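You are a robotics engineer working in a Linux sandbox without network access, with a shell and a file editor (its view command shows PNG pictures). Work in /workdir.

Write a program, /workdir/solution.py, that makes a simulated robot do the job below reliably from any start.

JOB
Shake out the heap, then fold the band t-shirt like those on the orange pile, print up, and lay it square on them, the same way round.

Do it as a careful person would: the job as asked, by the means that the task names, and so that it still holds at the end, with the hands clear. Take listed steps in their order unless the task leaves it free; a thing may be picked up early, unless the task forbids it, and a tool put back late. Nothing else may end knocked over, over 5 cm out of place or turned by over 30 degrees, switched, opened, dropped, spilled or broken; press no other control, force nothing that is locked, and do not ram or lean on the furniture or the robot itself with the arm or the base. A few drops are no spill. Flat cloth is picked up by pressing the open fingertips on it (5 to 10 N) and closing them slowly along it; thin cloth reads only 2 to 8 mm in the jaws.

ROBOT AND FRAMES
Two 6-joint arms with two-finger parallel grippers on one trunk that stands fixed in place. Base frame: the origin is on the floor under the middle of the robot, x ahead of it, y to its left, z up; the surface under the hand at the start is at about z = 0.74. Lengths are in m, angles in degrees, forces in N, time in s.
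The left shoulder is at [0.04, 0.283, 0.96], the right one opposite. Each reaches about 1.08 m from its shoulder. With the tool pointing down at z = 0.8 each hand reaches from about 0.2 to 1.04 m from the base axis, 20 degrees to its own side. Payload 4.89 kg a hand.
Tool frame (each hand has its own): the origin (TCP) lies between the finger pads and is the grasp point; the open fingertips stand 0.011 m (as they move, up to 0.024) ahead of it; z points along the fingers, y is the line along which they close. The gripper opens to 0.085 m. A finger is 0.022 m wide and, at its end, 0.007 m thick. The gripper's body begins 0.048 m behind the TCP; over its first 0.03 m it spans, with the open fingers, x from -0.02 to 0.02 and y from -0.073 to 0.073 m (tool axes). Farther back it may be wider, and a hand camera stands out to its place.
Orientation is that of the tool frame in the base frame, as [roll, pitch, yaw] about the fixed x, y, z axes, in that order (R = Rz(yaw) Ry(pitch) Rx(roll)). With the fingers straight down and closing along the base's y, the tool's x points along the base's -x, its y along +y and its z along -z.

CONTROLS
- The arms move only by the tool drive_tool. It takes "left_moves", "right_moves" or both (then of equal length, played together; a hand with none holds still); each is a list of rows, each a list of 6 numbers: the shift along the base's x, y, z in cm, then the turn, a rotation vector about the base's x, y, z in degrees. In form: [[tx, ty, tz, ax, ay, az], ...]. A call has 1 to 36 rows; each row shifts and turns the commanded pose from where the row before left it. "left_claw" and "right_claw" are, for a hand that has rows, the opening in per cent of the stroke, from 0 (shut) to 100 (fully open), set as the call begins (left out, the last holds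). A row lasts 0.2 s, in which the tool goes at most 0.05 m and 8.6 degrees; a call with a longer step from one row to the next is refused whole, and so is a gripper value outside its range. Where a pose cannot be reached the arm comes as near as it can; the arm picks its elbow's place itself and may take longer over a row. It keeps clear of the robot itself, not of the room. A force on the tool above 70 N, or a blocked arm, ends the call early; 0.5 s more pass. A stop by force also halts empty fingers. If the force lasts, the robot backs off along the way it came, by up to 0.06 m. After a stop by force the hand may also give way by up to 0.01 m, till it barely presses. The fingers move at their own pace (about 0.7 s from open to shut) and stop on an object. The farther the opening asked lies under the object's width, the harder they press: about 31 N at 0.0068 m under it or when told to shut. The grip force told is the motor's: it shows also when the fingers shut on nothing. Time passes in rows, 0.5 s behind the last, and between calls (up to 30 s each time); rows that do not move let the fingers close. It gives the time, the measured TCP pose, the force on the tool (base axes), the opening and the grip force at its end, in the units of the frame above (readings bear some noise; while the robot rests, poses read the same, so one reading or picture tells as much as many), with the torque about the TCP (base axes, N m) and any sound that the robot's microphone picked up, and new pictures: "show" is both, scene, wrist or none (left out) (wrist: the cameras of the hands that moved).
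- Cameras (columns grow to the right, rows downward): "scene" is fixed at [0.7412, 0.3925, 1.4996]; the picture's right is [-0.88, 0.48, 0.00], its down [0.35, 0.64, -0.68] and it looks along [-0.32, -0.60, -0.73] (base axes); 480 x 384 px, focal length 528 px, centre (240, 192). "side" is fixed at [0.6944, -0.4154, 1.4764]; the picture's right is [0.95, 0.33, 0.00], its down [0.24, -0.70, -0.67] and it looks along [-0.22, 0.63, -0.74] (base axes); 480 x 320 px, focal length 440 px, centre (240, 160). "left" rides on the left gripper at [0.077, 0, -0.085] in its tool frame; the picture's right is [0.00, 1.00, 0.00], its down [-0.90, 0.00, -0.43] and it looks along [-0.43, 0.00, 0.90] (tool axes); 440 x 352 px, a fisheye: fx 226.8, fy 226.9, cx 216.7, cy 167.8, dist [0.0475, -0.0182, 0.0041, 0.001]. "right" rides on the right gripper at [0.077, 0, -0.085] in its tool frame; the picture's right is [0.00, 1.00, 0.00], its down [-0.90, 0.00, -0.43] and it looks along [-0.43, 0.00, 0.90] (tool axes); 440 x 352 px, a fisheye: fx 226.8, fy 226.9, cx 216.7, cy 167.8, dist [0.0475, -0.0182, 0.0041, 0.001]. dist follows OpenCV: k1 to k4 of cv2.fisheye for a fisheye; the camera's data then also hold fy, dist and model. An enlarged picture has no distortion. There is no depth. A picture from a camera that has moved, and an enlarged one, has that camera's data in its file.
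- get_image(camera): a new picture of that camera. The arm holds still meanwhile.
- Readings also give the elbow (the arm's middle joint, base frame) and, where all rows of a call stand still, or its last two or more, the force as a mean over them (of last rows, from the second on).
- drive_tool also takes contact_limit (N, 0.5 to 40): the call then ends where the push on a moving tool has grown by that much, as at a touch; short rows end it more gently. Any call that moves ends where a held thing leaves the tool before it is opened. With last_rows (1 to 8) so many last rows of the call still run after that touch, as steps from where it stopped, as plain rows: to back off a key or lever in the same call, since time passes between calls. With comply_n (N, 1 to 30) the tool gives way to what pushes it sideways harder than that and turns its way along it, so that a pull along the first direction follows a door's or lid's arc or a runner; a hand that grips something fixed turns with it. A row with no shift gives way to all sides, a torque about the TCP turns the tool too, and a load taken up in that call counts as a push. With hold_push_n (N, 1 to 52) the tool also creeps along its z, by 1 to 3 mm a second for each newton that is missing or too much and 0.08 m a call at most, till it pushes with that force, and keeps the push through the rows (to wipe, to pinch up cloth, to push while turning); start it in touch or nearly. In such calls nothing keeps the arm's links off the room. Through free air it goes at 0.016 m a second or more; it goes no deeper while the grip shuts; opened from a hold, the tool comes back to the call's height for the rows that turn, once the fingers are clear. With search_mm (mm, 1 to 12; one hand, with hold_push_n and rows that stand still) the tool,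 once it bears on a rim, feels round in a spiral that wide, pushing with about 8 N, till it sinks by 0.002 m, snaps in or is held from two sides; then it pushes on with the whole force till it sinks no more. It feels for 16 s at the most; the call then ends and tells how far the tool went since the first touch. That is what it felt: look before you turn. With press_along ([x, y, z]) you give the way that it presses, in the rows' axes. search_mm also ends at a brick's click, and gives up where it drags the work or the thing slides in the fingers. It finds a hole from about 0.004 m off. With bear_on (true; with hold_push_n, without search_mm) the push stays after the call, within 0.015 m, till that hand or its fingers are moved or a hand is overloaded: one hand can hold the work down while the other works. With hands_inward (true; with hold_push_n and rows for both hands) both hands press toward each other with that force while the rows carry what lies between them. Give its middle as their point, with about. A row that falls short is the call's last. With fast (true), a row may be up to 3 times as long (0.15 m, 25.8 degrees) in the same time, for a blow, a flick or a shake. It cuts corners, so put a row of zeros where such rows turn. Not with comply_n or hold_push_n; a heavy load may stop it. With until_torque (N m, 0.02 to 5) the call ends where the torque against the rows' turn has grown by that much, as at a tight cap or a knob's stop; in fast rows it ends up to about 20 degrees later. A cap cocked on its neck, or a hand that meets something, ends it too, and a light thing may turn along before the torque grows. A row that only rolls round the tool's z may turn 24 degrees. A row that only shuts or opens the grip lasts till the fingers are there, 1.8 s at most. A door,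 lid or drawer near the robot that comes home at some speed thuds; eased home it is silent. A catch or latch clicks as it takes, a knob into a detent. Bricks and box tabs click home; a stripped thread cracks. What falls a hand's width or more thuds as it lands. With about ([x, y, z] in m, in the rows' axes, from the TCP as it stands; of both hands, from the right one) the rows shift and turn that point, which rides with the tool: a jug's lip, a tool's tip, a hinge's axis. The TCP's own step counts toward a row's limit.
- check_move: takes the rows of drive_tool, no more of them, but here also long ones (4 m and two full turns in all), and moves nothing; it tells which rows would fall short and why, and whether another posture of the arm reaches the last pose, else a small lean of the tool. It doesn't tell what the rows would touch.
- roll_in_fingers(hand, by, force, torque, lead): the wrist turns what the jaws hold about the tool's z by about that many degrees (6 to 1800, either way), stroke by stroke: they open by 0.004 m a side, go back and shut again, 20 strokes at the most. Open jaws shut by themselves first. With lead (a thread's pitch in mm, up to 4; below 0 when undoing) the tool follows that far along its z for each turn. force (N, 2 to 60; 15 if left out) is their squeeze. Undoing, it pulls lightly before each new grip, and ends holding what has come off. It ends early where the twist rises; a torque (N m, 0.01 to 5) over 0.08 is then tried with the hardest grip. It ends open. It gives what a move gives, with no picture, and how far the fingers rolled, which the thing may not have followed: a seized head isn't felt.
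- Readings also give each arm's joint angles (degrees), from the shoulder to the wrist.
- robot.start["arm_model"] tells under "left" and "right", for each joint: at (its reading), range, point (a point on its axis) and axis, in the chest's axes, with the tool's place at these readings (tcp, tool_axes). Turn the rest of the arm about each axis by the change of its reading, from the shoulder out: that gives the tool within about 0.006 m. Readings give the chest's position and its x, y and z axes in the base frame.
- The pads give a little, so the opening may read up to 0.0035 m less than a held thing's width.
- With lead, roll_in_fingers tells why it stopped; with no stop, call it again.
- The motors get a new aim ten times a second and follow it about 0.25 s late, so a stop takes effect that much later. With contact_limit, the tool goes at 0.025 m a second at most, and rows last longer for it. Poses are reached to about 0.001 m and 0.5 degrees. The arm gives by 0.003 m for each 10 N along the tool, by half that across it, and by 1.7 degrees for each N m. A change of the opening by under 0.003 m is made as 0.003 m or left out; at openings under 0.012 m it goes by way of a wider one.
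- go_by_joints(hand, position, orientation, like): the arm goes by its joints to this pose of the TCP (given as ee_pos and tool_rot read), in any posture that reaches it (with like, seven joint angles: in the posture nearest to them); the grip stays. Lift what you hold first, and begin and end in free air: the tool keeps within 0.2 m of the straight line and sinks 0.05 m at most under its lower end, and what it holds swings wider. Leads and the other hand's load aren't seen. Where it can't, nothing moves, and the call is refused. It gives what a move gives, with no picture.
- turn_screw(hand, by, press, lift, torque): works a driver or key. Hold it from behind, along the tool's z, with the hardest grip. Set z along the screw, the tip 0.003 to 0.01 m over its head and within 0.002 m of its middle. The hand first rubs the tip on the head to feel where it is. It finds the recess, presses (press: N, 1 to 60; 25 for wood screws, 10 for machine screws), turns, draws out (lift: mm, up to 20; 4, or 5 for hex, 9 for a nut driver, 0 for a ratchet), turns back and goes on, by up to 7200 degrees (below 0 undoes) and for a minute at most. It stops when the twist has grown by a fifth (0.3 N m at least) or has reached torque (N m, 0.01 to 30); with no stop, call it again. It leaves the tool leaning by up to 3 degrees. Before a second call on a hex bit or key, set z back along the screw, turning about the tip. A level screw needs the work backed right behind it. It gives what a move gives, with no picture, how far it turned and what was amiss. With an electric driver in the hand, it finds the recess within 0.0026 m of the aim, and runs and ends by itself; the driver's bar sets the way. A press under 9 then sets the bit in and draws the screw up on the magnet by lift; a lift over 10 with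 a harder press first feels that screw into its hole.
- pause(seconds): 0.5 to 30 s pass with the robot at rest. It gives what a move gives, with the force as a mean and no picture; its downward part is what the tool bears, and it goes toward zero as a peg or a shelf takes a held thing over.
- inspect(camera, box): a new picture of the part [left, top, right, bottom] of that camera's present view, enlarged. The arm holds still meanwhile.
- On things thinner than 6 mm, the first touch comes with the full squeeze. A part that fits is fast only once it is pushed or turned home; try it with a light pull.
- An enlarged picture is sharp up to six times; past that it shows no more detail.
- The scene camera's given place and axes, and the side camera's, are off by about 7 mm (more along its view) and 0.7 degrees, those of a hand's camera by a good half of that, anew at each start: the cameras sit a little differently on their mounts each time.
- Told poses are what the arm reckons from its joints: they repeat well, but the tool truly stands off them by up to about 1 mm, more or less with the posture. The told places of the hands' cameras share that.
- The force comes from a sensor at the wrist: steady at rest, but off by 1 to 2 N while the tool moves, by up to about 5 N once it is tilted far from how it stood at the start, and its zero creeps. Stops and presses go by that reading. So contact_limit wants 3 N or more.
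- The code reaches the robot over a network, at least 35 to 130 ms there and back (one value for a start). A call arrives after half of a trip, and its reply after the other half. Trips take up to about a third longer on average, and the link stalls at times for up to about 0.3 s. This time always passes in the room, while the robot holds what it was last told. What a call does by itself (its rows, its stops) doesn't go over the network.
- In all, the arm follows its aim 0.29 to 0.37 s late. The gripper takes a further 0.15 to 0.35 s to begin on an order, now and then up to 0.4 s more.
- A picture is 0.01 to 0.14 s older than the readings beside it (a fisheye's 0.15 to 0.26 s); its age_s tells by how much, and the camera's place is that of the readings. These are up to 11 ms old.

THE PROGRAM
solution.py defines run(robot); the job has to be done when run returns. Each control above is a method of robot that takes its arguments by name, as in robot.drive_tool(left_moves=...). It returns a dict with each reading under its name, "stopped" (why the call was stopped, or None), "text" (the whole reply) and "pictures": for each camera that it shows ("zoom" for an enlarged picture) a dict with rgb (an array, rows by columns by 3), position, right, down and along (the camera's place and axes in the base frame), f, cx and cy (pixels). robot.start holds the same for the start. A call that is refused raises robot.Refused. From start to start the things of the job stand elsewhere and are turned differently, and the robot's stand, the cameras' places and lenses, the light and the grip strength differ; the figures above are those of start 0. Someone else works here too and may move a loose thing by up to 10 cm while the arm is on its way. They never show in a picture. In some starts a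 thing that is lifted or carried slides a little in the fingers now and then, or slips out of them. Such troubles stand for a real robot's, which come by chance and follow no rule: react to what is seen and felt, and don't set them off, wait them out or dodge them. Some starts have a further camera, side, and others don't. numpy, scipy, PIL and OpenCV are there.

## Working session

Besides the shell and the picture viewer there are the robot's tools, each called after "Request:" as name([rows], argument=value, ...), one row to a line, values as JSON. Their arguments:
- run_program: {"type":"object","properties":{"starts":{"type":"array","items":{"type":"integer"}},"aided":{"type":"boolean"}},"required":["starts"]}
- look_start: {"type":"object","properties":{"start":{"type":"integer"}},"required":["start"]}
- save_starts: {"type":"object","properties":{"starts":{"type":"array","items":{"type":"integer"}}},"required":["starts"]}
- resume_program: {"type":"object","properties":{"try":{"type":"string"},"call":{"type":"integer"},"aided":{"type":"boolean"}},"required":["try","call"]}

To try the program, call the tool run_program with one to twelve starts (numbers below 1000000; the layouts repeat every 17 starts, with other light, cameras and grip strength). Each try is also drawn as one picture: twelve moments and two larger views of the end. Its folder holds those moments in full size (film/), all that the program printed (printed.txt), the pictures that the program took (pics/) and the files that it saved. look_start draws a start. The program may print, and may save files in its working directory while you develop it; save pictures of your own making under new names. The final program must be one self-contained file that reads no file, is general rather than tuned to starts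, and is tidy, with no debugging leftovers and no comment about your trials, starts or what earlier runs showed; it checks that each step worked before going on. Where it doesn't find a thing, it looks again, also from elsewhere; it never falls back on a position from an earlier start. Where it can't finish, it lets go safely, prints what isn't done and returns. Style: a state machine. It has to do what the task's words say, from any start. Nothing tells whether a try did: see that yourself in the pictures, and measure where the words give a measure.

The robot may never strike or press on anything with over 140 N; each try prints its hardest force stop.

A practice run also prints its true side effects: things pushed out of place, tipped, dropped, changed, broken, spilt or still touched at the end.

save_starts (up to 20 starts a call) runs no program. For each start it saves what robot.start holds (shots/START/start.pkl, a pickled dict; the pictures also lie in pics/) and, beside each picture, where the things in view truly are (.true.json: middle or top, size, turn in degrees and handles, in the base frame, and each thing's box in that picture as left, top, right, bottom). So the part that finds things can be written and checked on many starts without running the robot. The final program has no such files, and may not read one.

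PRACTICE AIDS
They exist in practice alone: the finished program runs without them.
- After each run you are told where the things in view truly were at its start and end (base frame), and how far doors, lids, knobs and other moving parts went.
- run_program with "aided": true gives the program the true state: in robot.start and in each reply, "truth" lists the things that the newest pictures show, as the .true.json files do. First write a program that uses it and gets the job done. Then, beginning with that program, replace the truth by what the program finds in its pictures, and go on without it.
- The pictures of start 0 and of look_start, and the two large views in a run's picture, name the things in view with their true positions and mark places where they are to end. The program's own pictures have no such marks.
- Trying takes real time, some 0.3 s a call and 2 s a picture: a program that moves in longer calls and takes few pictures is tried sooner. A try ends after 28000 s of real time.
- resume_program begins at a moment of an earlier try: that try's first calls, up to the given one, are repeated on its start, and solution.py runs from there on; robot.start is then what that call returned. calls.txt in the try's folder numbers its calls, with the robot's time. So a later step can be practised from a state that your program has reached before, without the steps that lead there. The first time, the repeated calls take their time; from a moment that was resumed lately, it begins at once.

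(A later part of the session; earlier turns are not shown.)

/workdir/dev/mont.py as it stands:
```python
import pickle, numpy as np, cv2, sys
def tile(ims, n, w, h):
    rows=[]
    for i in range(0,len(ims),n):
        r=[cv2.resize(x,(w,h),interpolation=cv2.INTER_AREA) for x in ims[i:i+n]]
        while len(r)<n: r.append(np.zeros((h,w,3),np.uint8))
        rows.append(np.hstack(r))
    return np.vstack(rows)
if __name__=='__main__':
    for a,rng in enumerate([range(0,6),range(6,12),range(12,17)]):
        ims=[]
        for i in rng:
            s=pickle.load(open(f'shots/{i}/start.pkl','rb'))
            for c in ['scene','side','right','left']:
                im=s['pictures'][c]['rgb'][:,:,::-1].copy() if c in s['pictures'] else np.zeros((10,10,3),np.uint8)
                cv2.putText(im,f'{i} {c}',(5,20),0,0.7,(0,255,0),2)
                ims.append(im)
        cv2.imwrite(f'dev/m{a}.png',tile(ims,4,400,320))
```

View /workdir/dev/v.png

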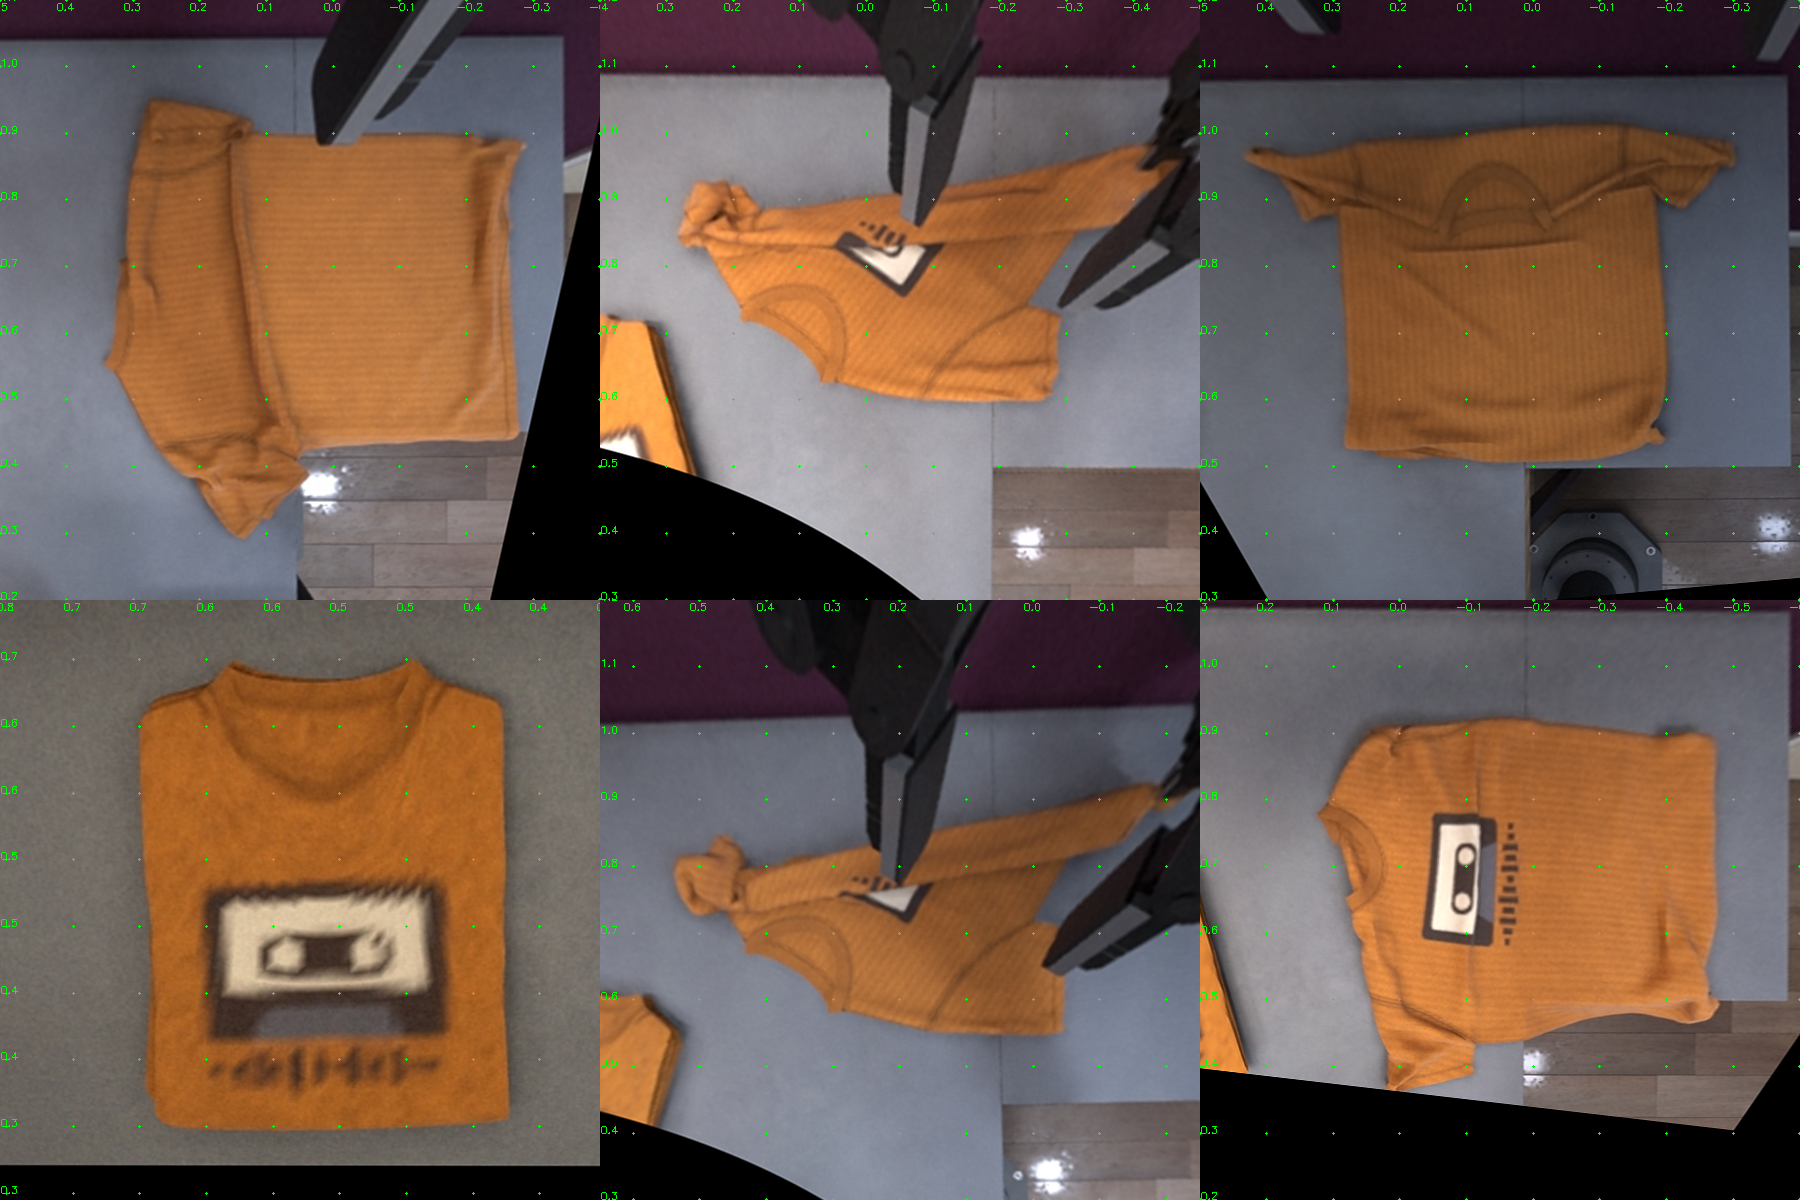

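```bash
cd /workdir; ls; ls dev; cat dev/lib1.py; cat dev/e3.py
```

```text
dev
pics
runs
shots
solution.py
start0
e1.py
e2.py
e3.py
geo.py
lib0.py
lib1.py
m.py
m0.png
m1.png
m2.png
mock.py
mont.py
sel.py
tab.py
top.png
v.png
import time, math, pickle
import numpy as np, cv2
from scipy.spatial.transform import Rotation
HANDS=('left','right')
DOWN=np.diag([-1.,1,-1]); STILL=[0.]*6; TZ=0.74
def rot(axis,deg): return Rotation.from_rotvec(np.asarray(axis,float)*math.radians(deg)).as_matrix()
def unit(v): v=np.asarray(v,float); return v/(np.linalg.norm(v)+1e-12)
def heading(v): return math.degrees(math.atan2(v[1],v[0]))
def toward(a): return np.array([math.cos(math.radians(a)),math.sin(math.radians(a))])
def wrap(a): return (a+180)%360-180
BASE={'left':np.array([0.06,0.42,0.96]),'right':np.array([0.06,-0.42,0.96])}
SIDE={'left':1,'right':-1}
def stretch(h,p,z):
    w=p-0.242*z-BASE[h]; d=math.hypot(w[0],w[1])
    if d<0.14: return 0.
    phi=math.atan2(w[1],w[0])+SIDE[h]*math.asin(0.134/d)
    n=SIDE[h]*np.array([math.sin(phi),-math.cos(phi),0])
    return float(np.linalg.norm(w-0.134*n-0.1*SIDE[h]*unit(np.cross(n,z))))
def orient(h,pose,lean):
    R=rot([0,0,1],pose[3])@rot([0,1,0],-pose[4])@DOWN
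    if lean:
        e=unit(pose[:2]-BASE[h][:2]); R=rot([e[1],-e[0],0],lean)@R
    return R
def lean_for(h,pose):
    best=(9,0)
    for lean in range(0,112,3):
        s=stretch(h,pose[:3],orient(h,pose,lean)[:,2])
        if s<0.795: return lean
        best=min(best,(s,lean))
    if best[0]>0.812: print('UNREACHABLE',h,np.round(pose,2),best)
    return best[1]
def shirt(r):
    for t in r.get('truth',[]):
        if t['name']=='band t-shirt': return t
LAY={0:(0.2172,0.44,-0.05),1:(-0.0494,0.39,-0.38),2:(0.1049,0.5,-0.145),3:(0.1436,0.555,-0.1),4:(0.1371,0.44,-0.1),5:(0.0835,0.5,-0.19),6:(0.1151,0.55,-0.145),7:(0.3316,0.45,0.05),8:(0.3356,0.5,0),9:(0.1293,0.45,-0.09),10:(0.4488,0.5,0.06),11:(0.1902,0.55,-0.05),12:(0.4494,0.5,0.1),13:(0.2977,0.45,0.06),14:(0.1028,0.5,-0.19),15:(0.2201,0.45,-0.09),16:(0.1841,0.64,-0.14)}
def which(robot):
    y=robot.start['left_ee_pos'][1]
    return min(LAY,key=lambda k:abs(LAY[k][0]-y))
class Arms:
    def __init__(s,robot):
        s.r=robot; s.last=robot.start; s.n=0; s.p={}; s.R={}; s.pose={}; s.lean={}; s.T=shirt(robot.start)
        for h in HANDS:
            s.sync(h); R=s.R[h]; z=R[:,2]; ax=np.cross(z,[0,0,-1]); a=math.degrees(math.acos(np.clip(-z[2],-1,1)))
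            R0=rot(unit(ax),a)@R if a>0.01 else R
            s.pose[h]=np.r_[s.p[h],heading(-R0[:,0]),0]; s.lean[h]=lean_for(h,s.pose[h])
    def sync(s,h):
        s.p[h]=np.array(s.last[h+'_ee_pos'],float); s.R[h]=Rotation.from_euler('xyz',s.last[h+'_tool_rot'],degrees=True).as_matrix()
    def note(s,r):
        s.n+=1
        if r.get('pictures') and shirt(r):
            s.T=shirt(r); return f"\n      T {s.T['own_corners']} neck {s.T['neck']} open {s.T['lies_open']} top {s.T['top_z']}"
        return ''
    def drive(s,tag,**kw):
        t=time.time(); c=s.last['clock']; r=s.r.drive_tool(**kw); s.last=r
        n=len(kw.get('left_moves') or kw.get('right_moves'))
        o=f"[{s.n+1}] {tag} n{n} clk {r['clock']} (+{r['clock']-c:.1f}) real {time.time()-t:.0f}"+(f" STOP {r['stopped']}" if r['stopped'] else '')
        for h in HANDS:
            if h+'_moves' in kw: o+=f" | {h[0]} {r[h+'_ee_pos']} e{1000*np.linalg.norm(s.p[h]-r[h+'_ee_pos']):.0f} F{r[h+'_ft_force']} op {r[h+'_opening']} ff {r[h+'_finger_force']}"
        extra=[l for l in r['text'].split('\n') if not l.startswith(('clock','left_','right_','chest')) and 'joints allow' not in l]
        print(o+s.note(r),*extra,flush=True)
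        return r
    def move(s,tag='',speed=0.24,pre=0,post=0,press=False,**kw):
        paths={h:kw.pop(h) for h in HANDS if h in kw}
        fast=speed>0.245; step=speed*0.2; turn=24 if fast else 8.3
        rows={h:[STILL]*pre for h in paths}
        for i in range(max(len(v) for v in paths.values())):
            goal={}; lean={}; n=1
            for h,v in paths.items():
                g=s.pose[h].copy()
                if i<len(v): g[:len(v[i])]=v[i]
                goal[h]=g; lean[h]=lean_for(h,g)
                d=g-s.pose[h]
                n=max(n,math.ceil(np.linalg.norm(d[:3])/step-1e-6),math.ceil(np.linalg.norm([d[3],d[4],lean[h]-s.lean[h]])/turn))
            for k in range(1,n+1):
                d={}
                for h in paths:
                    g=s.pose[h]+(goal[h]-s.pose[h])*k/n
                    R=orient(h,g,max(s.lean[h]+(lean[h]-s.lean[h])*k/n,lean_for(h,g)))
                    d[h]=np.r_[(g[:3]-s.p[h])*100,Rotation.from_matrix(R@s.R[h].T).as_rotvec(degrees=True)]
                    s.p[h]=g[:3].copy(); s.R[h]=R
                m=max(math.ceil(max(np.linalg.norm(v[:3])/4.99,np.linalg.norm(v[3:])/8.55)/(3 if fast else 1)) for v in d.values()) or 1
                for h in paths: rows[h]+=[[round(float(x),4) for x in d[h]/m]]*m
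            s.pose.update(goal); s.lean.update(lean)
        for h in paths: rows[h]+=[STILL]*post
        N=len(next(iter(rows.values())))
        if fast: kw['fast']=True
        for i in range(0,N,36):
            r=s.drive(tag,**{h+'_moves':rows[h][i:i+36] for h in paths},**{a:b for a,b in kw.items() if a!='show' or i+36>=N})
            if r['stopped']: break
        for h in paths:
            if r['stopped'] or (not press and np.linalg.norm(s.p[h]-r[h+'_ee_pos'])>0.002):
                s.sync(h); s.pose[h][:3]=s.p[h]
        return r
    def pic(s,c):
        r=s.r.get_image(camera=c); print(f'[{s.n+1}] pic',c,s.note(r),flush=True); return r['pictures'][c]
    def zoom(s,c,box):
        r=s.r.inspect(camera=c,box=box); s.note(r); print(f'[{s.n}] zoom',c,flush=True); return r['pictures']['zoom']
    def pinch_pose(s,h,xy,yaw,z=TZ):
        az=heading(np.asarray(xy)-BASE[h][:2]); best=None
        for dy in (0,10,20,30,40,50,60,70,80,90):
            off=wrap(yaw-az); sg=1 if abs(off)<90 else -1
            y=yaw-np.sign(off)*sg*min(dy,abs(off) if sg>0 else 180-abs(off))
            for t in range(0,36,5):
                tt=math.radians(t); ext=0.0232
                pose=np.r_[np.asarray(xy)-sg*toward(y)*(ext*math.sin(tt)-0.008*(t>0)*math.cos(tt)),z+ext*math.cos(tt)+0.011*math.sin(tt),y,sg*t]
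                if stretch(h,pose[:3],orient(h,pose,0)[:,2])<0.79:
                    c=dy+t
                    if best is None or c<best[0]: best=(c,pose)
                    break
        if best is None: print('NO PINCH POSE',h,xy); return pose
        return best[1]
    def pinch(s,spots,mode=0,claw=55,others={},z=TZ,hover=0.07):
        P={h:s.pinch_pose(h,xy,yaw,z) for h,(xy,yaw) in spots.items()}
        up=np.array([0,0,1.,0,0])
        s.move('over',speed=0.55,**{h:[P[h]+hover*up] for h in P},**others,**{h+'_claw':claw for h in P},show='wrist')
        for h in P: s.sync(h)
        s.move('down',press=True,**{h:[P[h]+0.02*up,P[h]+0.005*up,P[h]] for h in P})
        cl={h+'_claw':0 for h in P}
        if mode==0: r=s.drive('close0',**{h+'_moves':[STILL] for h in P},**cl,show='wrist')
        elif mode==1: r=s.drive('close1',**{h+'_moves':[[0.1,0,0,0,0,0],[-0.1,0,0,0,0,0]]*3 for h in P},**cl,show='wrist')
        elif mode==2: r=s.drive('close2',**{h+'_moves':[STILL]*2 for h in P},**cl,show='wrist')
        return r
def run(robot):
    A=Arms(robot); k=which(robot); _,X,Y=LAY[k]; O=np.array([X,Y])
    order=[0,4,13,9,15,7,2,5,8,10,12,14]; i=order.index(k); var=i//3; mode=i%3
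    print('wall',time.time(),'var',var,'mode',mode)
    C=lambda j: np.array(A.T['own_corners'][j][:2])
    A.move('survey',speed=0.55,left=[[0.6,Y+0.45,1.3,0,-10]],right=[[0.6,Y-0.05,1.3,0,-10]],show='wrist')
    d=unit(np.array(A.T['centre'][:2])-C(2))
    A.pinch({'left':(C(2)+0.015*d,heading(d))},mode,others={'right':[[0.5,-0.55,1.15,60,0]]})
    p=A.pose['left']; hx=X+0.13; hy=-0.08
    A.move('lift',speed=0.45,left=[[p[0],p[1],1.0],[hx,hy,1.57,-45]],post=1,show='wrist')
    A.move('tail',speed=0.4,left=[[hx,hy+0.08,1.46],[hx,hy+0.52,1.10,-90]],right=[[0.5,-0.5,1.15],[hx,hy-0.05,1.12,90,-10]],show='wrist')
    A.zoom('right',[110,20,330,220])
    d=unit(np.array(A.T['centre'][:2])-C(0))
    A.pinch({'right':(C(0)+0.022*d,heading(d))},mode)
    p=A.pose['right']; yc=Y+0.12; x=X+0.10
    A.move('diag',speed=0.4,left=[[hx,hy+0.55,1.15],[x,yc+0.345,1.3,-90,0]],right=[[p[0],p[1],0.9],[x,yc-0.345,1.3,90,0]],show='wrist')
    A.move('stretch',left=[[x,yc+0.40]],right=[[x,yc-0.40]],contact_limit=4,show='wrist')
    yl=A.pose['left'][1]; yr=A.pose['right'][1]; print('span',yl-yr); yl-=0.005; yr+=0.005
    A.move('shake',speed=0.6,left=[[x+0.08,yl],[x-0.04,yl],[x+0.08,yl],[x,yl]],right=[[x+0.08,yr],[x-0.04,yr],[x+0.08,yr],[x,yr]],post=2,show='wrist')
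    A.move('lay diag',speed=0.3,left=[[x,yl,1.2],[x+0.2,yl,1.02],[x+0.2,yl-0.03,0.95]],right=[[x,yr,1.2],[x+0.22,yr,0.98],[x+0.33,yr+0.06,0.80]],show='wrist')
    if var==2:
        p=A.pose['right']
        A.drive('open',right_moves=[STILL],right_claw=60)
        A.move('look',speed=0.55,right=[[p[0],p[1]-0.04,0.92],[X+0.12,yc-0.2,1.15,60,-10]],show='wrist')
        d=unit(np.array(A.T['centre'][:2])-C(3))
        A.pinch({'right':(C(3)+0.022*d,heading(d))},mode)
        p=A.pose['right']; yc=Y+0.04; x=X+0.02
        A.move('sleeves',speed=0.4,left=[[x+0.1,yc+0.4,1.05],[x,yc+0.3,1.33,-90,0]],right=[[p[0],p[1],0.9],[x,yc-0.3,1.33,90,0]],show='wrist')
        A.move('stretch',left=[[x,yc+0.37]],right=[[x,yc-0.37]],contact_limit=4,show='wrist')
        yl=A.pose['left'][1]; yr=A.pose['right'][1]; print('span',yl-yr); yl-=0.008; yr+=0.008
        sh=[[x+0.08,1.33],[x-0.04,1.33],[x+0.08,1.33],[x,1.33]]
        A.move('shake',speed=0.6,left=[[a,yl,z] for a,z in sh],right=[[a,yr,z] for a,z in sh],post=2,show='wrist')
        sh=[[x,1.26],[x+0.38,0.92],[x+0.43,0.80]]
        A.move('lay',speed=0.3,left=[[a,yl,z] for a,z in sh],right=[[a,yr,z] for a,z in sh],show='wrist')
    else:
        p=A.pose['left']
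        A.move('put',left=[[X+0.36,p[1]-0.06,0.83]])
        A.drive('open',left_moves=[STILL],left_claw=60); p=A.pose['left']
        A.move('look',speed=0.55,left=[[p[0],p[1]+0.04,0.95],[X+0.12,yc,1.15,-30,-10]],show='wrist')
        d=unit(np.array(A.T['centre'][:2])-C(3))
        A.pinch({'left':(C(3)+0.022*d,heading(d))},mode)
        p=A.pose['left']; q=A.pose['right']; yc=Y-0.03; x=X+0.15; zl=1.44; zr=1.36
        A.move('side',speed=0.4,left=[[p[0],p[1]+0.08,0.95],[x,yc+0.22,zl,-90,0]],right=[[q[0]-0.1,q[1]-0.05,0.95],[x,yc-0.22,zr,90,0]],show='wrist')
        A.move('stretch',left=[[x,yc+0.29]],right=[[x,yc-0.29]],contact_limit=4,show='wrist')
        yl=A.pose['left'][1]; yr=A.pose['right'][1]; print('span',yl-yr); yl-=0.005; yr+=0.005
        sh=[x+0.08,x-0.04,x+0.08,x]
        A.move('shake',speed=0.6,left=[[a,yl] for a in sh],right=[[a,yr] for a in sh],post=2,show='wrist')
        if var==0:
            A.move('out',speed=0.3,left=[[X+0.43,yl,zl]],right=[[X+0.43,yr,zr]],post=1)
            A.move('lay',speed=0.3,left=[[X+0.40,yl,zl-0.05],[X-0.06,yl,0.92,-60],[X-0.11,yl,0.78,-45]],right=[[X+0.40,yr,zr-0.05],[X+0.04,yr,0.86,60],[X+0.01,yr,0.775,45]],show='wrist')
        elif var==1:
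            A.move('out',speed=0.3,left=[[X-0.17,yl,zl]],right=[[X-0.17,yr,zr]],post=1)
            A.move('lay',speed=0.3,left=[[X-0.14,yl,zl-0.05],[X+0.42,yl,0.90,-100],[X+0.50,yl,0.79,-105]],right=[[X-0.14,yr,zr-0.05],[X+0.34,yr,0.85,120],[X+0.40,yr,0.78,135]],show='wrist')
        else:
            A.move('out',speed=0.3,left=[[X+0.0,yl,zl]],right=[[X+0.0,yr,zr]],post=1)
            A.move('fling',speed=0.72,left=[[X+0.40,yl,zl-0.1],[X+0.25,yl,1.1],[X-0.03,yl,0.92,-60],[X-0.11,yl,0.79,-45]],right=[[X+0.40,yr,zr-0.1],[X+0.27,yr,1.03],[X+0.07,yr,0.86,60],[X+0.01,yr,0.785,45]],show='wrist')
    A.drive('open',left_moves=[STILL],right_moves=[STILL],left_claw=60,right_claw=60)
    p=A.pose['left']; q=A.pose['right']
    A.move('look',speed=0.55,left=[[p[0],p[1]+0.02,0.92],[X+0.2,Y+0.25,1.28,0,-15]],right=[[q[0],q[1]-0.02,0.92],[X+0.2,Y-0.15,1.28,0,-15]],left_claw=100,right_claw=100,show='both')
    A.zoom('left',[60,10,380,230]); A.zoom('right',[60,10,380,230])
    t=time.time(); robot.pause(seconds=1); print('pause real',time.time()-t)
    t=time.time(); robot.pause(seconds=1); print('pause real',time.time()-t)
    print('wall',time.time())
```

```bash
cd /workdir; cat dev/geo.py; cat dev/m.py; cat dev/sel.py; cat dev/mock.py; ls runs; ls runs/004_start0 runs/004_start0/pics | head -80
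```

```text
import json,cv2,numpy as np
def load(f):
    c=json.load(open(f.replace('.png','.json')))
    c={k:(np.array(v) if isinstance(v,list) else v) for k,v in c.items()}; c['rgb']=cv2.imread(f)[:,:,::-1].copy(); return c
def project(c,P):
    d=P-c['position']; x=d@c['right']; y=d@c['down']; z=d@c['along']
    if c.get('model')=='fisheye':
        r=np.hypot(x,y)+1e-9; t=np.arctan2(r,z); k=c['dist']
        td=t*(1+k[0]*t**2+k[1]*t**4+k[2]*t**6+k[3]*t**8)
        return c['cx']+c['f']*td*x/r, c['cy']+c['fy']*td*y/r, t<1.3
    return c['cx']+c['f']*x/z, c['cy']+c['f']*y/z, z>0
def ortho(c,cx,cy,half,res,z=0.745,grid=0.1):
    X,Y=np.meshgrid(np.arange(cx+half,cx-half,-res),np.arange(cy+half,cy-half,-res),indexing='ij')
    u,v,ok=project(c,np.dstack([X,Y,np.full_like(X,z)]))
    im=cv2.remap(c['rgb'],u.astype('f'),v.astype('f'),cv2.INTER_CUBIC); im[~ok]=0
    im=im[:,:,::-1].copy()
    if grid:
        for g in np.arange(-1.5,1.5,grid):
            for h in np.arange(-1.5,1.5,grid):
                cv2.circle(im,(int((cy+half-h)/res),int((cx+half-g)/res)),1,(0,255,0),-1)
            cv2.putText(im,f'{g:.1f}',(0,int((cx+half-g)/res)),0,0.35,(0,255,0)); cv2.putText(im,f'{g:.1f}',(int((cy+half-g)/res)-10,10),0,0.35,(0,255,0))
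    return im
import sys,cv2,numpy as np,os
from mont import tile
out=sys.argv[1]; n=int(sys.argv[2]); w=int(sys.argv[3]); fs=sys.argv[4:]
ims=[]
for f in fs:
    im=cv2.imread(f)
    if im is None: continue
    h=int(w*0.8); sc=min(w/im.shape[1],h/im.shape[0]); im=cv2.resize(im,None,fx=sc,fy=sc,interpolation=cv2.INTER_AREA if sc<1 else cv2.INTER_CUBIC)
    c=np.zeros((h,w,3),np.uint8); c[:im.shape[0],:im.shape[1]]=im[:h,:w]
    lab=f.replace('runs/','').replace('/pics','').replace('_start','s').replace('.png','').replace('/film','')
    cv2.putText(c,lab,(3,12),0,0.42,(0,255,0),1); ims.append(c)
cv2.imwrite(out,tile(ims,n,w,int(w*0.8)))
import sys,glob,os
# usage: sel.py run kind index starts...
run,kind,idx=sys.argv[1:4]
for k in sys.argv[4:]:
    fs=sorted(glob.glob(f'runs/{run}_start{k}/pics/*_{kind}.png'))
    for i in idx.split(','):
        try: print(fs[int(i)])
        except IndexError: pass
"""Kinematic stand-in for the robot: checks row limits only."""
import pickle, json, sys, numpy as np
from scipy.spatial.transform import Rotation
class Mock:
    class Refused(Exception): pass
    def __init__(s,k,script=None):
        s.start=pickle.load(open(f'/workdir/shots/{k}/start.pkl','rb')); s.start['truth']=json.load(open(f'/workdir/shots/{k}/pics/000_right.true.json'))['things']
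        s.st=dict(s.start); s.st['text']=''
    def drive_tool(s,**kw):
        s.st=dict(s.st); n=set()
        for h in('left','right'):
            rows=kw.get(h+'_moves')
            if rows is None: assert h+'_claw' not in kw; continue
            n.add(len(rows)); assert 1<=len(rows)<=36
            p=np.array(s.st[h+'_ee_pos'],float); R=Rotation.from_euler('xyz',s.st[h+'_tool_rot'],degrees=True)
            f=3 if kw.get('fast') else 1
            for j,r in enumerate(rows):
                assert np.linalg.norm(r[:3])<=5*f and np.linalg.norm(r[3:])<=8.6*f,r
                p=p+np.array(r[:3])/100*(0.5 if 'contact_limit' in kw else 1); R=Rotation.from_rotvec(r[3:],degrees=True)*R
            s.st[h+'_ee_pos']=[round(float(x),4) for x in p]; s.st[h+'_tool_rot']=list(R.as_euler('xyz',degrees=True))
        assert len(n)==1
        s.st['clock']=round(s.st['clock']+0.2*n.pop()+0.75,1); s.st['pictures']={}
        return s.st
    def get_image(s,camera): return dict(s.st,pictures={camera:s.start['pictures'][camera]},truth=[])
    def inspect(s,camera,box): return dict(s.st,pictures={'zoom':s.start['pictures']['scene']},truth=[])
    def pause(s,seconds): return s.st
if __name__=='__main__':
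    g={}; exec(open('/workdir/solution.py').read(),g)
    for k in sys.argv[1:]: print('=====',k); g['run'](Mock(int(k)))
002_start0
003_start2
003_start3
003_start4
003_start6
004_start0
004_start10
004_start12
004_start13
004_start14
004_start15
004_start2
004_start4
004_start5
004_start7
004_start8
004_start9
runs/004_start0:
calls.txt
film
film.png
pics
printed.txt
solution.py

runs/004_start0/pics:
000_left.json
000_left.png
000_right.json
000_right.png
000_scene.json
000_scene.png
000_side.json
000_side.png
001_left.json
001_left.png
001_right.json
001_right.png
002_left.json
002_left.png
002_right.json
002_right.png
005_left.json
005_left.png
007_left.json
007_left.png
008_left.json
008_left.png
008_right.json
008_right.png
010_zoom.json
010_zoom.png
011_right.json
011_right.png
013_right.json
013_right.png
014_left.json
014_left.png
014_right.json
014_right.png
016_left.json
016_left.png
016_right.json
016_right.png
017_left.json
017_left.png
017_right.json
017_right.png
019_left.json
019_left.png
019_right.json
019_right.png
023_left.json
023_left.png
024_left.json
024_left.png
027_left.json
027_left.png
029_left.json
029_left.png
029_right.json
029_right.png
030_left.json
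030_left.png
030_right.json
030_right.png
031_left.json
031_left.png
031_right.json
031_right.png
034_left.json
034_left.png
034_right.json
034_right.png
037_left.json
037_left.png
037_right.json
```

View /workdir/start0/pics/000_scene.png

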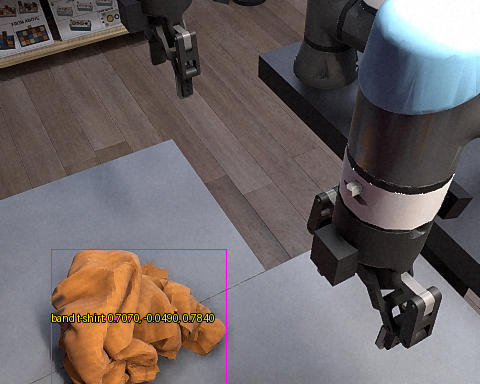

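```bash
cd /workdir; ls runs/004_start0/pics | tail -20; cat runs/004_start0/printed.txt | cut -c1-330; cat shots/0/pics/000_scene.true.json
```

```text
030_right.json
030_right.png
031_left.json
031_left.png
031_right.json
031_right.png
034_left.json
034_left.png
034_right.json
034_right.png
037_left.json
037_left.png
037_right.json
037_right.png
037_scene.json
037_scene.png
038_zoom.json
038_zoom.png
039_zoom.json
039_zoom.png
wall 1798122685.0535355 var 0 mode 0
[1] survey n3 clk 1.9 (+1.9) real 5 | l [0.5999, 0.4, 1.2998] e0 F[-0.9, 0.2, -0.6] op 0.0853 ff 0.1 | r [0.6004, -0.0999, 1.3] e0 F[-0.3, -0.5, 0.1] op 0.0853 ff 0.0
      T [[0.708, 0.045, 0.744], [0.725, -0.061, 0.742], [0.587, 0.043, 0.752], [0.773, 0.013, 0.741]] neck [0.665, -0.156, 0.744] open 0.12 top 0.884
[2] over n6 clk 4.1 (+2.2) real 6 | l [0.5986, 0.0334, 0.8329] e1 F[-0.8, -0.4, 0.1] op 0.0473 ff 0.1 | r [0.4996, -0.55, 1.1503] e1 F[-0.1, 0.2, -0.2] op 0.0853 ff 0.0
      T [[0.708, 0.045, 0.744], [0.725, -0.061, 0.742], [0.587, 0.043, 0.752], [0.773, 0.013, 0.741]] neck [0.665, -0.156, 0.744] open 0.12 top 0.884
[3] down n4 clk 5.6 (+1.5) real 20 | l [0.5993, 0.0342, 0.7651] e2 F[-0.9, 0.0, 5.2] op 0.0477 ff 0.5
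[4] close0 n1 clk 11.3 (+5.7) real 127 | l [0.5994, 0.0336, 0.7676] e4 F[-0.9, -1.4, 9.7] op 0.0057 ff 6.4
      T [[0.708, 0.045, 0.744], [0.725, -0.061, 0.742], [0.589, 0.046, 0.747], [0.773, 0.013, 0.741]] neck [0.665, -0.156, 0.744] open 0.11 top 0.885
[5] lift n11 clk 14.2 (+2.9) real 85 | l [0.57, -0.0801, 1.5698] e0 F[0.6, 0.6, -0.6] op 0.0048 ff 3.1
      T [[0.599, -0.098, 0.788], [0.541, -0.184, 1.023], [0.576, -0.085, 1.545], [0.545, -0.222, 0.874]] neck [0.539, -0.04, 1.189] open 0.07 top 1.575
[6] tail n10 clk 17.2 (+3.0) real 56 | l [0.5701, 0.4401, 1.1002] e0 F[-0.6, -0.8, -0.4] op 0.0048 ff 3.4 | r [0.57, -0.1297, 1.1196] e1 F[-0.7, -0.7, 0.1] op 0.0853 ff 0.1
      T [[0.716, -0.07, 0.742], [0.532, 0.082, 0.746], [0.571, 0.455, 1.08], [0.509, -0.061, 0.741]] neck [0.6, 0.292, 0.746] open 0.24 top 1.094
[7] zoom right
[8] over n3 clk 18.6 (+1.4) real 21 | r [0.7039, -0.0521, 0.833] e1 F[0.2, -0.1, -0.2] op 0.0473 ff 0.1
      T [[0.716, -0.07, 0.742], [0.532, 0.082, 0.746], [0.571, 0.455, 1.079], [0.509, -0.061, 0.741]] neck [0.6, 0.293, 0.746] open 0.24 top 1.094
[9] down n4 clk 20.1 (+1.5) real 22 | r [0.7052, -0.0511, 0.7656] e3 F[-0.1, -0.2, 4.8] op 0.0477 ff 0.0
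[10] close0 n1 clk 22.0 (+1.9) real 33 | r [0.7054, -0.051, 0.7677] e5 F[-0.4, -0.8, 8.9] op 0.0021 ff 31.1
      T [[0.722, -0.071, 0.741], [0.532, 0.083, 0.746], [0.571, 0.455, 1.079], [0.509, -0.06, 0.741]] neck [0.599, 0.294, 0.745] open 0.24 top 1.094
[11] diag n9 clk 24.6 (+2.6) real 47 | l [0.5406, 0.4146, 1.2992] e1 F[-0.2, -0.7, -1.1] op 0.0048 ff 3.7 | r [0.5402, -0.2738, 1.299] e2 F[0.0, 0.3, -1.2] op 0.0021 ff 31.2
      T [[0.53, -0.285, 1.273], [0.554, -0.028, 0.921], [0.541, 0.429, 1.278], [0.547, -0.046, 0.763]] neck [0.55, 0.297, 0.917] open 0.16 top 1.293
[12] stretch n2 clk 28.2 (+3.6) real 47 | l [0.5403, 0.4696, 1.2994] e1 F[-0.2, -2.1, 0.1] op 0.0032 ff 30.8 | r [0.54, -0.3289, 1.2993] e1 F[-0.2, 2.1, -1.0] op 0.0021 ff 31.0
      T [[0.532, -0.337, 1.274], [0.546, -0.01, 0.984], [0.541, 0.483, 1.274], [0.545, -0.053, 0.804]] neck [0.547, 0.291, 0.94] open 0.13 top 1.297
span 0.8
[13] shake n6 clk 30.1 (+1.9) real 36 | l [0.5406, 0.4643, 1.3] e1 F[-0.7, -1.6, -0.3] op 0.0032 ff 31.0 | r [0.54, -0.3244, 1.299] e1 F[-0.7, 1.1, -0.7] op 0.0021 ff 30.7
      T [[0.533, -0.333, 1.274], [0.554, -0.01, 0.969], [0.541, 0.478, 1.275], [0.486, -0.056, 0.807]] neck [0.523, 0.291, 0.937] open 0.16 top 1.297
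[14] lay diag n12 clk 33.4 (+3.3) real 56 | l [0.7404, 0.4352, 0.9498] e0 F[-0.5, -0.6, 0.3] op 0.0032 ff 30.7 | r [0.87, -0.265, 0.7992] e1 F[-0.4, -0.8, -0.3] op 0.0021 ff 30.9
      T [[0.862, -0.278, 0.775], [0.673, 0.004, 0.744], [0.741, 0.449, 0.925], [0.556, -0.053, 0.741]] neck [0.599, 0.297, 0.742] open 0.42 top 0.945
[15] put n4 clk 34.9 (+1.5) real 52 | l [0.8006, 0.3747, 0.8298] e1 F[-0.3, -0.1, 0.3] op 0.0032 ff 30.7
[16] open n1 clk 36.6 (+1.7) real 50 | l [0.8005, 0.3748, 0.8296] e1 F[0.1, -0.3, 0.4] op 0.0508 ff 0.2
[17] look n7 clk 38.8 (+2.2) real 68 | l [0.5604, 0.0706, 1.1505] e1 F[-1.0, -0.1, 0.1] op 0.0508 ff 0.0
      T [[0.862, -0.278, 0.775], [0.673, 0.004, 0.744], [0.848, 0.327, 0.743], [0.556, -0.053, 0.741]] neck [0.599, 0.297, 0.742] open 0.44 top 0.784
[18] over n4 clk 40.3 (+1.5) real 46 | l [0.5728, -0.0385, 0.8336] e0 F[-0.5, -0.2, 0.2] op 0.0468 ff 0.1
      T [[0.862, -0.278, 0.775], [0.673, 0.004, 0.744], [0.848, 0.327, 0.743], [0.556, -0.053, 0.741]] neck [0.599, 0.297, 0.742] open 0.44 top 0.784
[19] down n4 clk 41.8 (+1.5) real 39 | l [0.5735, -0.0386, 0.7656] e3 F[-0.5, 0.6, 5.5] op 0.0473 ff 1.1
[20] close0 n1 clk 47.5 (+5.7) real 245 | l [0.5735, -0.0388, 0.7677] e5 F[-1.4, 0.6, 11.5] op 0.0061 ff 14.4
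      T [[0.862, -0.278, 0.775], [0.673, 0.004, 0.745], [0.848, 0.327, 0.743], [0.555, -0.055, 0.752]] neck [0.597, 0.288, 0.743] open 0.43 top 0.784
[21] side n10 clk 50.4 (+2.9) real 118 | l [0.5903, 0.1401, 1.4384] e2 F[0.1, -1.2, -0.1] op 0.0053 ff 31.2 | r [0.5905, -0.2998, 1.3593] e1 F[-0.5, 0.5, -0.6] op 0.0021 ff 30.8
      T [[0.583, -0.31, 1.334], [0.594, -0.262, 0.91], [0.66, 0.091, 0.798], [0.596, 0.164, 1.419]] neck [0.596, 0.186, 1.099] open 0.12 top 1.437
[22] stretch n2 clk 52.4 (+2.0) real 59 STOP stopped in row 1 (left hand): the force on the tool changed by as much as was asked; the commanded pose now lies on the row's line, as far along as the tool got | l [0.5905, 0.1639, 1.4389] e46 F[0.1, -4.4, -0.4] op 0.0053 ff 31.2 | r [0.5906, -0.324, 1.3596] e46 F[0.0, 3.6, -0.2] op 
      T [[0.584, -0.331, 1.333], [0.618, -0.266, 0.916], [0.652, 0.11, 0.802], [0.596, 0.188, 1.42]] neck [0.575, 0.169, 1.095] open 0.12 top 1.437 stopped in row 1 (left hand): the force on the tool changed by as much as was asked; the commanded pose now lies on the row's line, as far along as the tool got
span 0.4879
[23] shake n6 clk 54.3 (+1.9) real 41 | l [0.5897, 0.1588, 1.4385] e1 F[0.0, -3.1, -1.5] op 0.0053 ff 30.9 | r [0.5898, -0.3194, 1.3593] e1 F[-0.7, 2.6, -0.1] op 0.0021 ff 30.9
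      T [[0.583, -0.327, 1.333], [0.596, -0.269, 0.913], [0.588, 0.114, 0.796], [0.596, 0.183, 1.42]] neck [0.557, 0.173, 1.096] open 0.11 top 1.437
[24] out n6 clk 56.4 (+2.1) real 31 | l [0.8693, 0.1586, 1.4405] e1 F[1.6, -2.4, -0.1] op 0.0048 ff 30.9 | r [0.8701, -0.3191, 1.3602] e0 F[-0.6, 1.4, -2.3] op 0.0021 ff 31.1
[25] lay n15 clk 60.1 (+3.7) real 57 | l [0.3285, 0.1593, 0.7806] e2 F[0.5, -2.9, 0.1] op 0.0048 ff 30.5 | r [0.4493, -0.3193, 0.7754] e1 F[-0.9, 2.2, 0.5] op 0.0021 ff 31.0
      T [[0.439, -0.32, 0.75], [0.812, -0.272, 0.742], [0.87, 0.081, 0.741], [0.31, 0.179, 0.761]] neck [0.619, 0.143, 0.742] open 0.61 top 0.791
[26] open n1 clk 61.6 (+1.5) real 17 | l [0.3296, 0.1595, 0.7809] e1 F[0.0, 0.1, 0.2] op 0.0517 ff 0.0 | r [0.4503, -0.3192, 0.775] e0 F[-0.4, -0.3, 0.2] op 0.0517 ff 0.0
[27] look n7 clk 64.0 (+2.4) real 16 | l [0.6406, 0.1999, 1.2804] e1 F[-1.3, 0.4, -0.9] op 0.0853 ff 0.0 | r [0.6408, -0.2005, 1.28] e1 F[0.1, 0.2, 0.2] op 0.0853 ff 0.1
      T [[0.428, -0.295, 0.663], [0.811, -0.273, 0.742], [0.87, 0.081, 0.741], [0.307, 0.175, 0.754]] neck [0.619, 0.143, 0.742] open 0.62 top 0.791
[28] zoom left
[29] zoom right
pause real 1.02237868309021
pause real 0.9904472827911377
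wall 1798124091.2932448
{"time_s": 0.0, "things": [{"name": "band t-shirt", "centre": [0.707, -0.049, 0.784], "corners": [[0.599, -0.124, 0.742], [0.776, -0.119, 0.802], [0.787, 0.034, 0.743], [0.567, 0.029, 0.747]], "top_z": 0.884, "own_corners": [[0.708, 0.045, 0.744], [0.725, -0.061, 0.742], [0.587, 0.043, 0.752], [0.773, 0.013, 0.741]], "lies_open": 0.12, "neck": [0.665, -0.156, 0.744], "box": [51, 249, 226, 384]}]}
```

View /workdir/runs/004_start0/film.png

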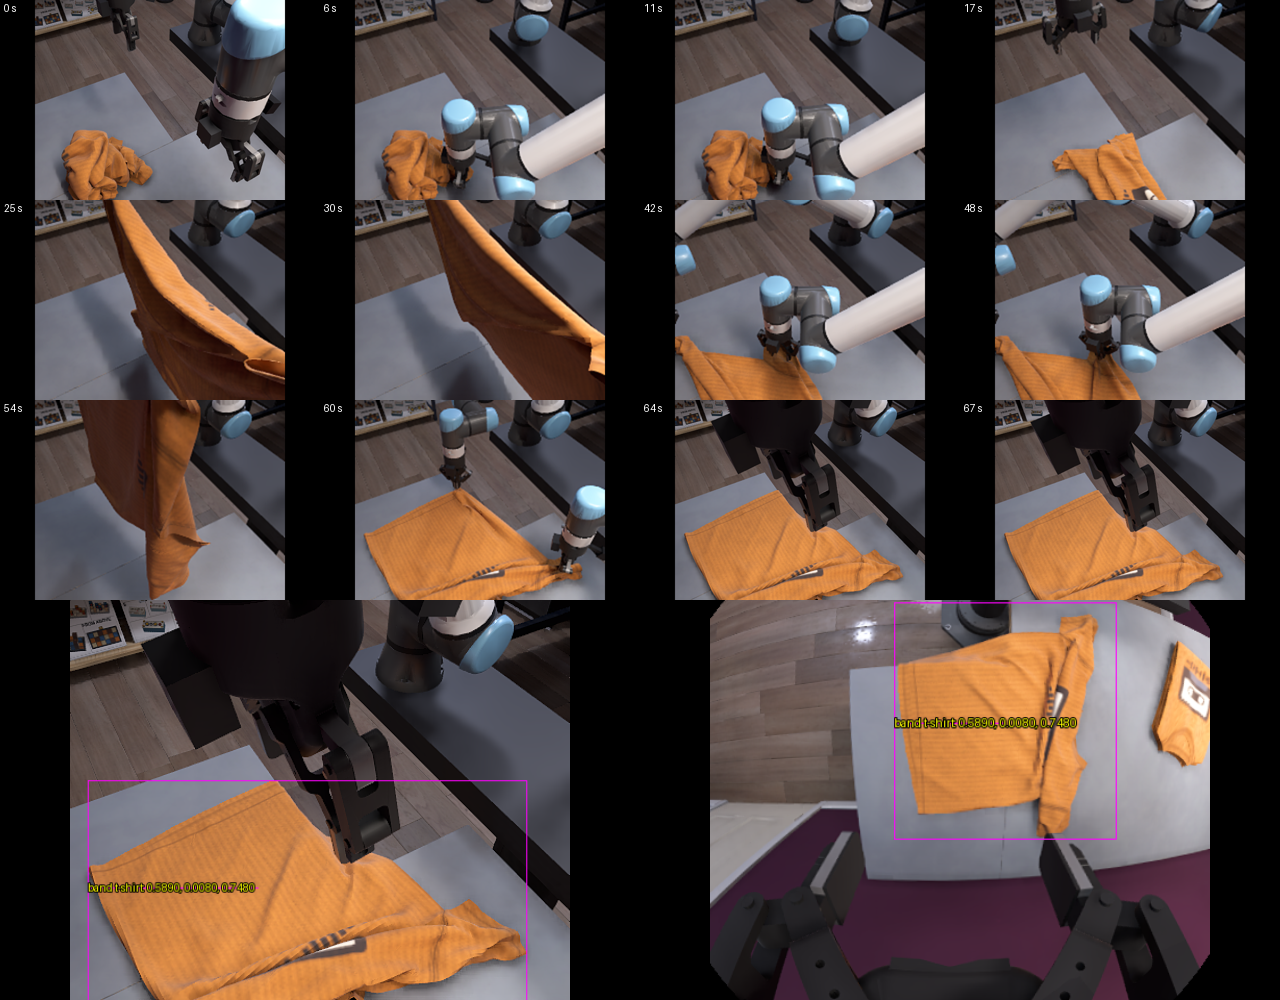

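```bash
cd /workdir; cat runs/004_start0/calls.txt | cut -c1-100 | head -45; for k in 0 4 7 5 12 14; do ls runs/004_start$k/pics | grep left.png | tr '\n' ' '; echo; done; cat runs/004_start0/pics/023_left.json
```

```text
1 1.9 s drive_tool
2 4.1 s drive_tool
3 5.6 s drive_tool
4 11.3 s drive_tool
5 14.2 s drive_tool
6 17.2 s drive_tool
7 17.3 s inspect
8 18.6 s drive_tool
9 20.1 s drive_tool
10 22.0 s drive_tool
11 24.6 s drive_tool
12 28.2 s drive_tool
13 30.1 s drive_tool
14 33.4 s drive_tool
15 34.9 s drive_tool
16 36.6 s drive_tool
17 38.8 s drive_tool
18 40.3 s drive_tool
19 41.8 s drive_tool
20 47.5 s drive_tool
21 50.4 s drive_tool
22 52.4 s drive_tool
23 54.3 s drive_tool
24 56.4 s drive_tool
25 60.1 s drive_tool
26 61.6 s drive_tool
27 64.0 s drive_tool
28 64.0 s inspect
29 64.1 s inspect
30 65.7 s pause
31 67.2 s pause
000_left.png 001_left.png 002_left.png 005_left.png 007_left.png 008_left.png 014_left.png 016_left.png 017_left.png 019_left.png 023_left.png 024_left.png 027_left.png 029_left.png 030_left.png 031_left.png 034_left.png 037_left.png 
000_left.png 001_left.png 002_left.png 005_left.png 006_left.png 008_left.png 014_left.png 016_left.png 017_left.png 019_left.png 023_left.png 024_left.png 027_left.png 029_left.png 030_left.png 032_left.png 034_left.png 037_left.png 
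000_left.png 001_left.png 002_left.png 005_left.png 006_left.png 008_left.png 014_left.png 016_left.png 017_left.png 018_left.png 022_left.png 024_left.png 026_left.png 028_left.png 029_left.png 031_left.png 033_left.png 036_left.png 
000_left.png 001_left.png 002_left.png 005_left.png 006_left.png 008_left.png 014_left.png 016_left.png 017_left.png 019_left.png 027_left.png 028_left.png 030_left.png 031_left.png 034_left.png 
000_left.png 001_left.png 002_left.png 005_left.png 006_left.png 008_left.png 014_left.png 016_left.png 017_left.png 018_left.png 022_left.png 024_left.png 026_left.png 028_left.png 029_left.png 031_left.png 033_left.png 036_left.png 
000_left.png 001_left.png 002_left.png 005_left.png 006_left.png 008_left.png 015_left.png 016_left.png 018_left.png 019_left.png 023_left.png 025_left.png 027_left.png 029_left.png 030_left.png 031_left.png 034_left.png 037_left.png 
{"position": [0.5066, 0.1013, 1.2476], "right": [0.5035, 0.8639, 0.0088], "down": [0.831, -0.487, 0.2685], "along": [0.2363, -0.1278, -0.9632], "f": 226.8, "cx": 216.7, "cy": 167.8, "fy": 226.9, "dist": [0.0475, -0.0182, 0.0041, 0.001], "model": "fisheye", "age_s": 0.201}
```

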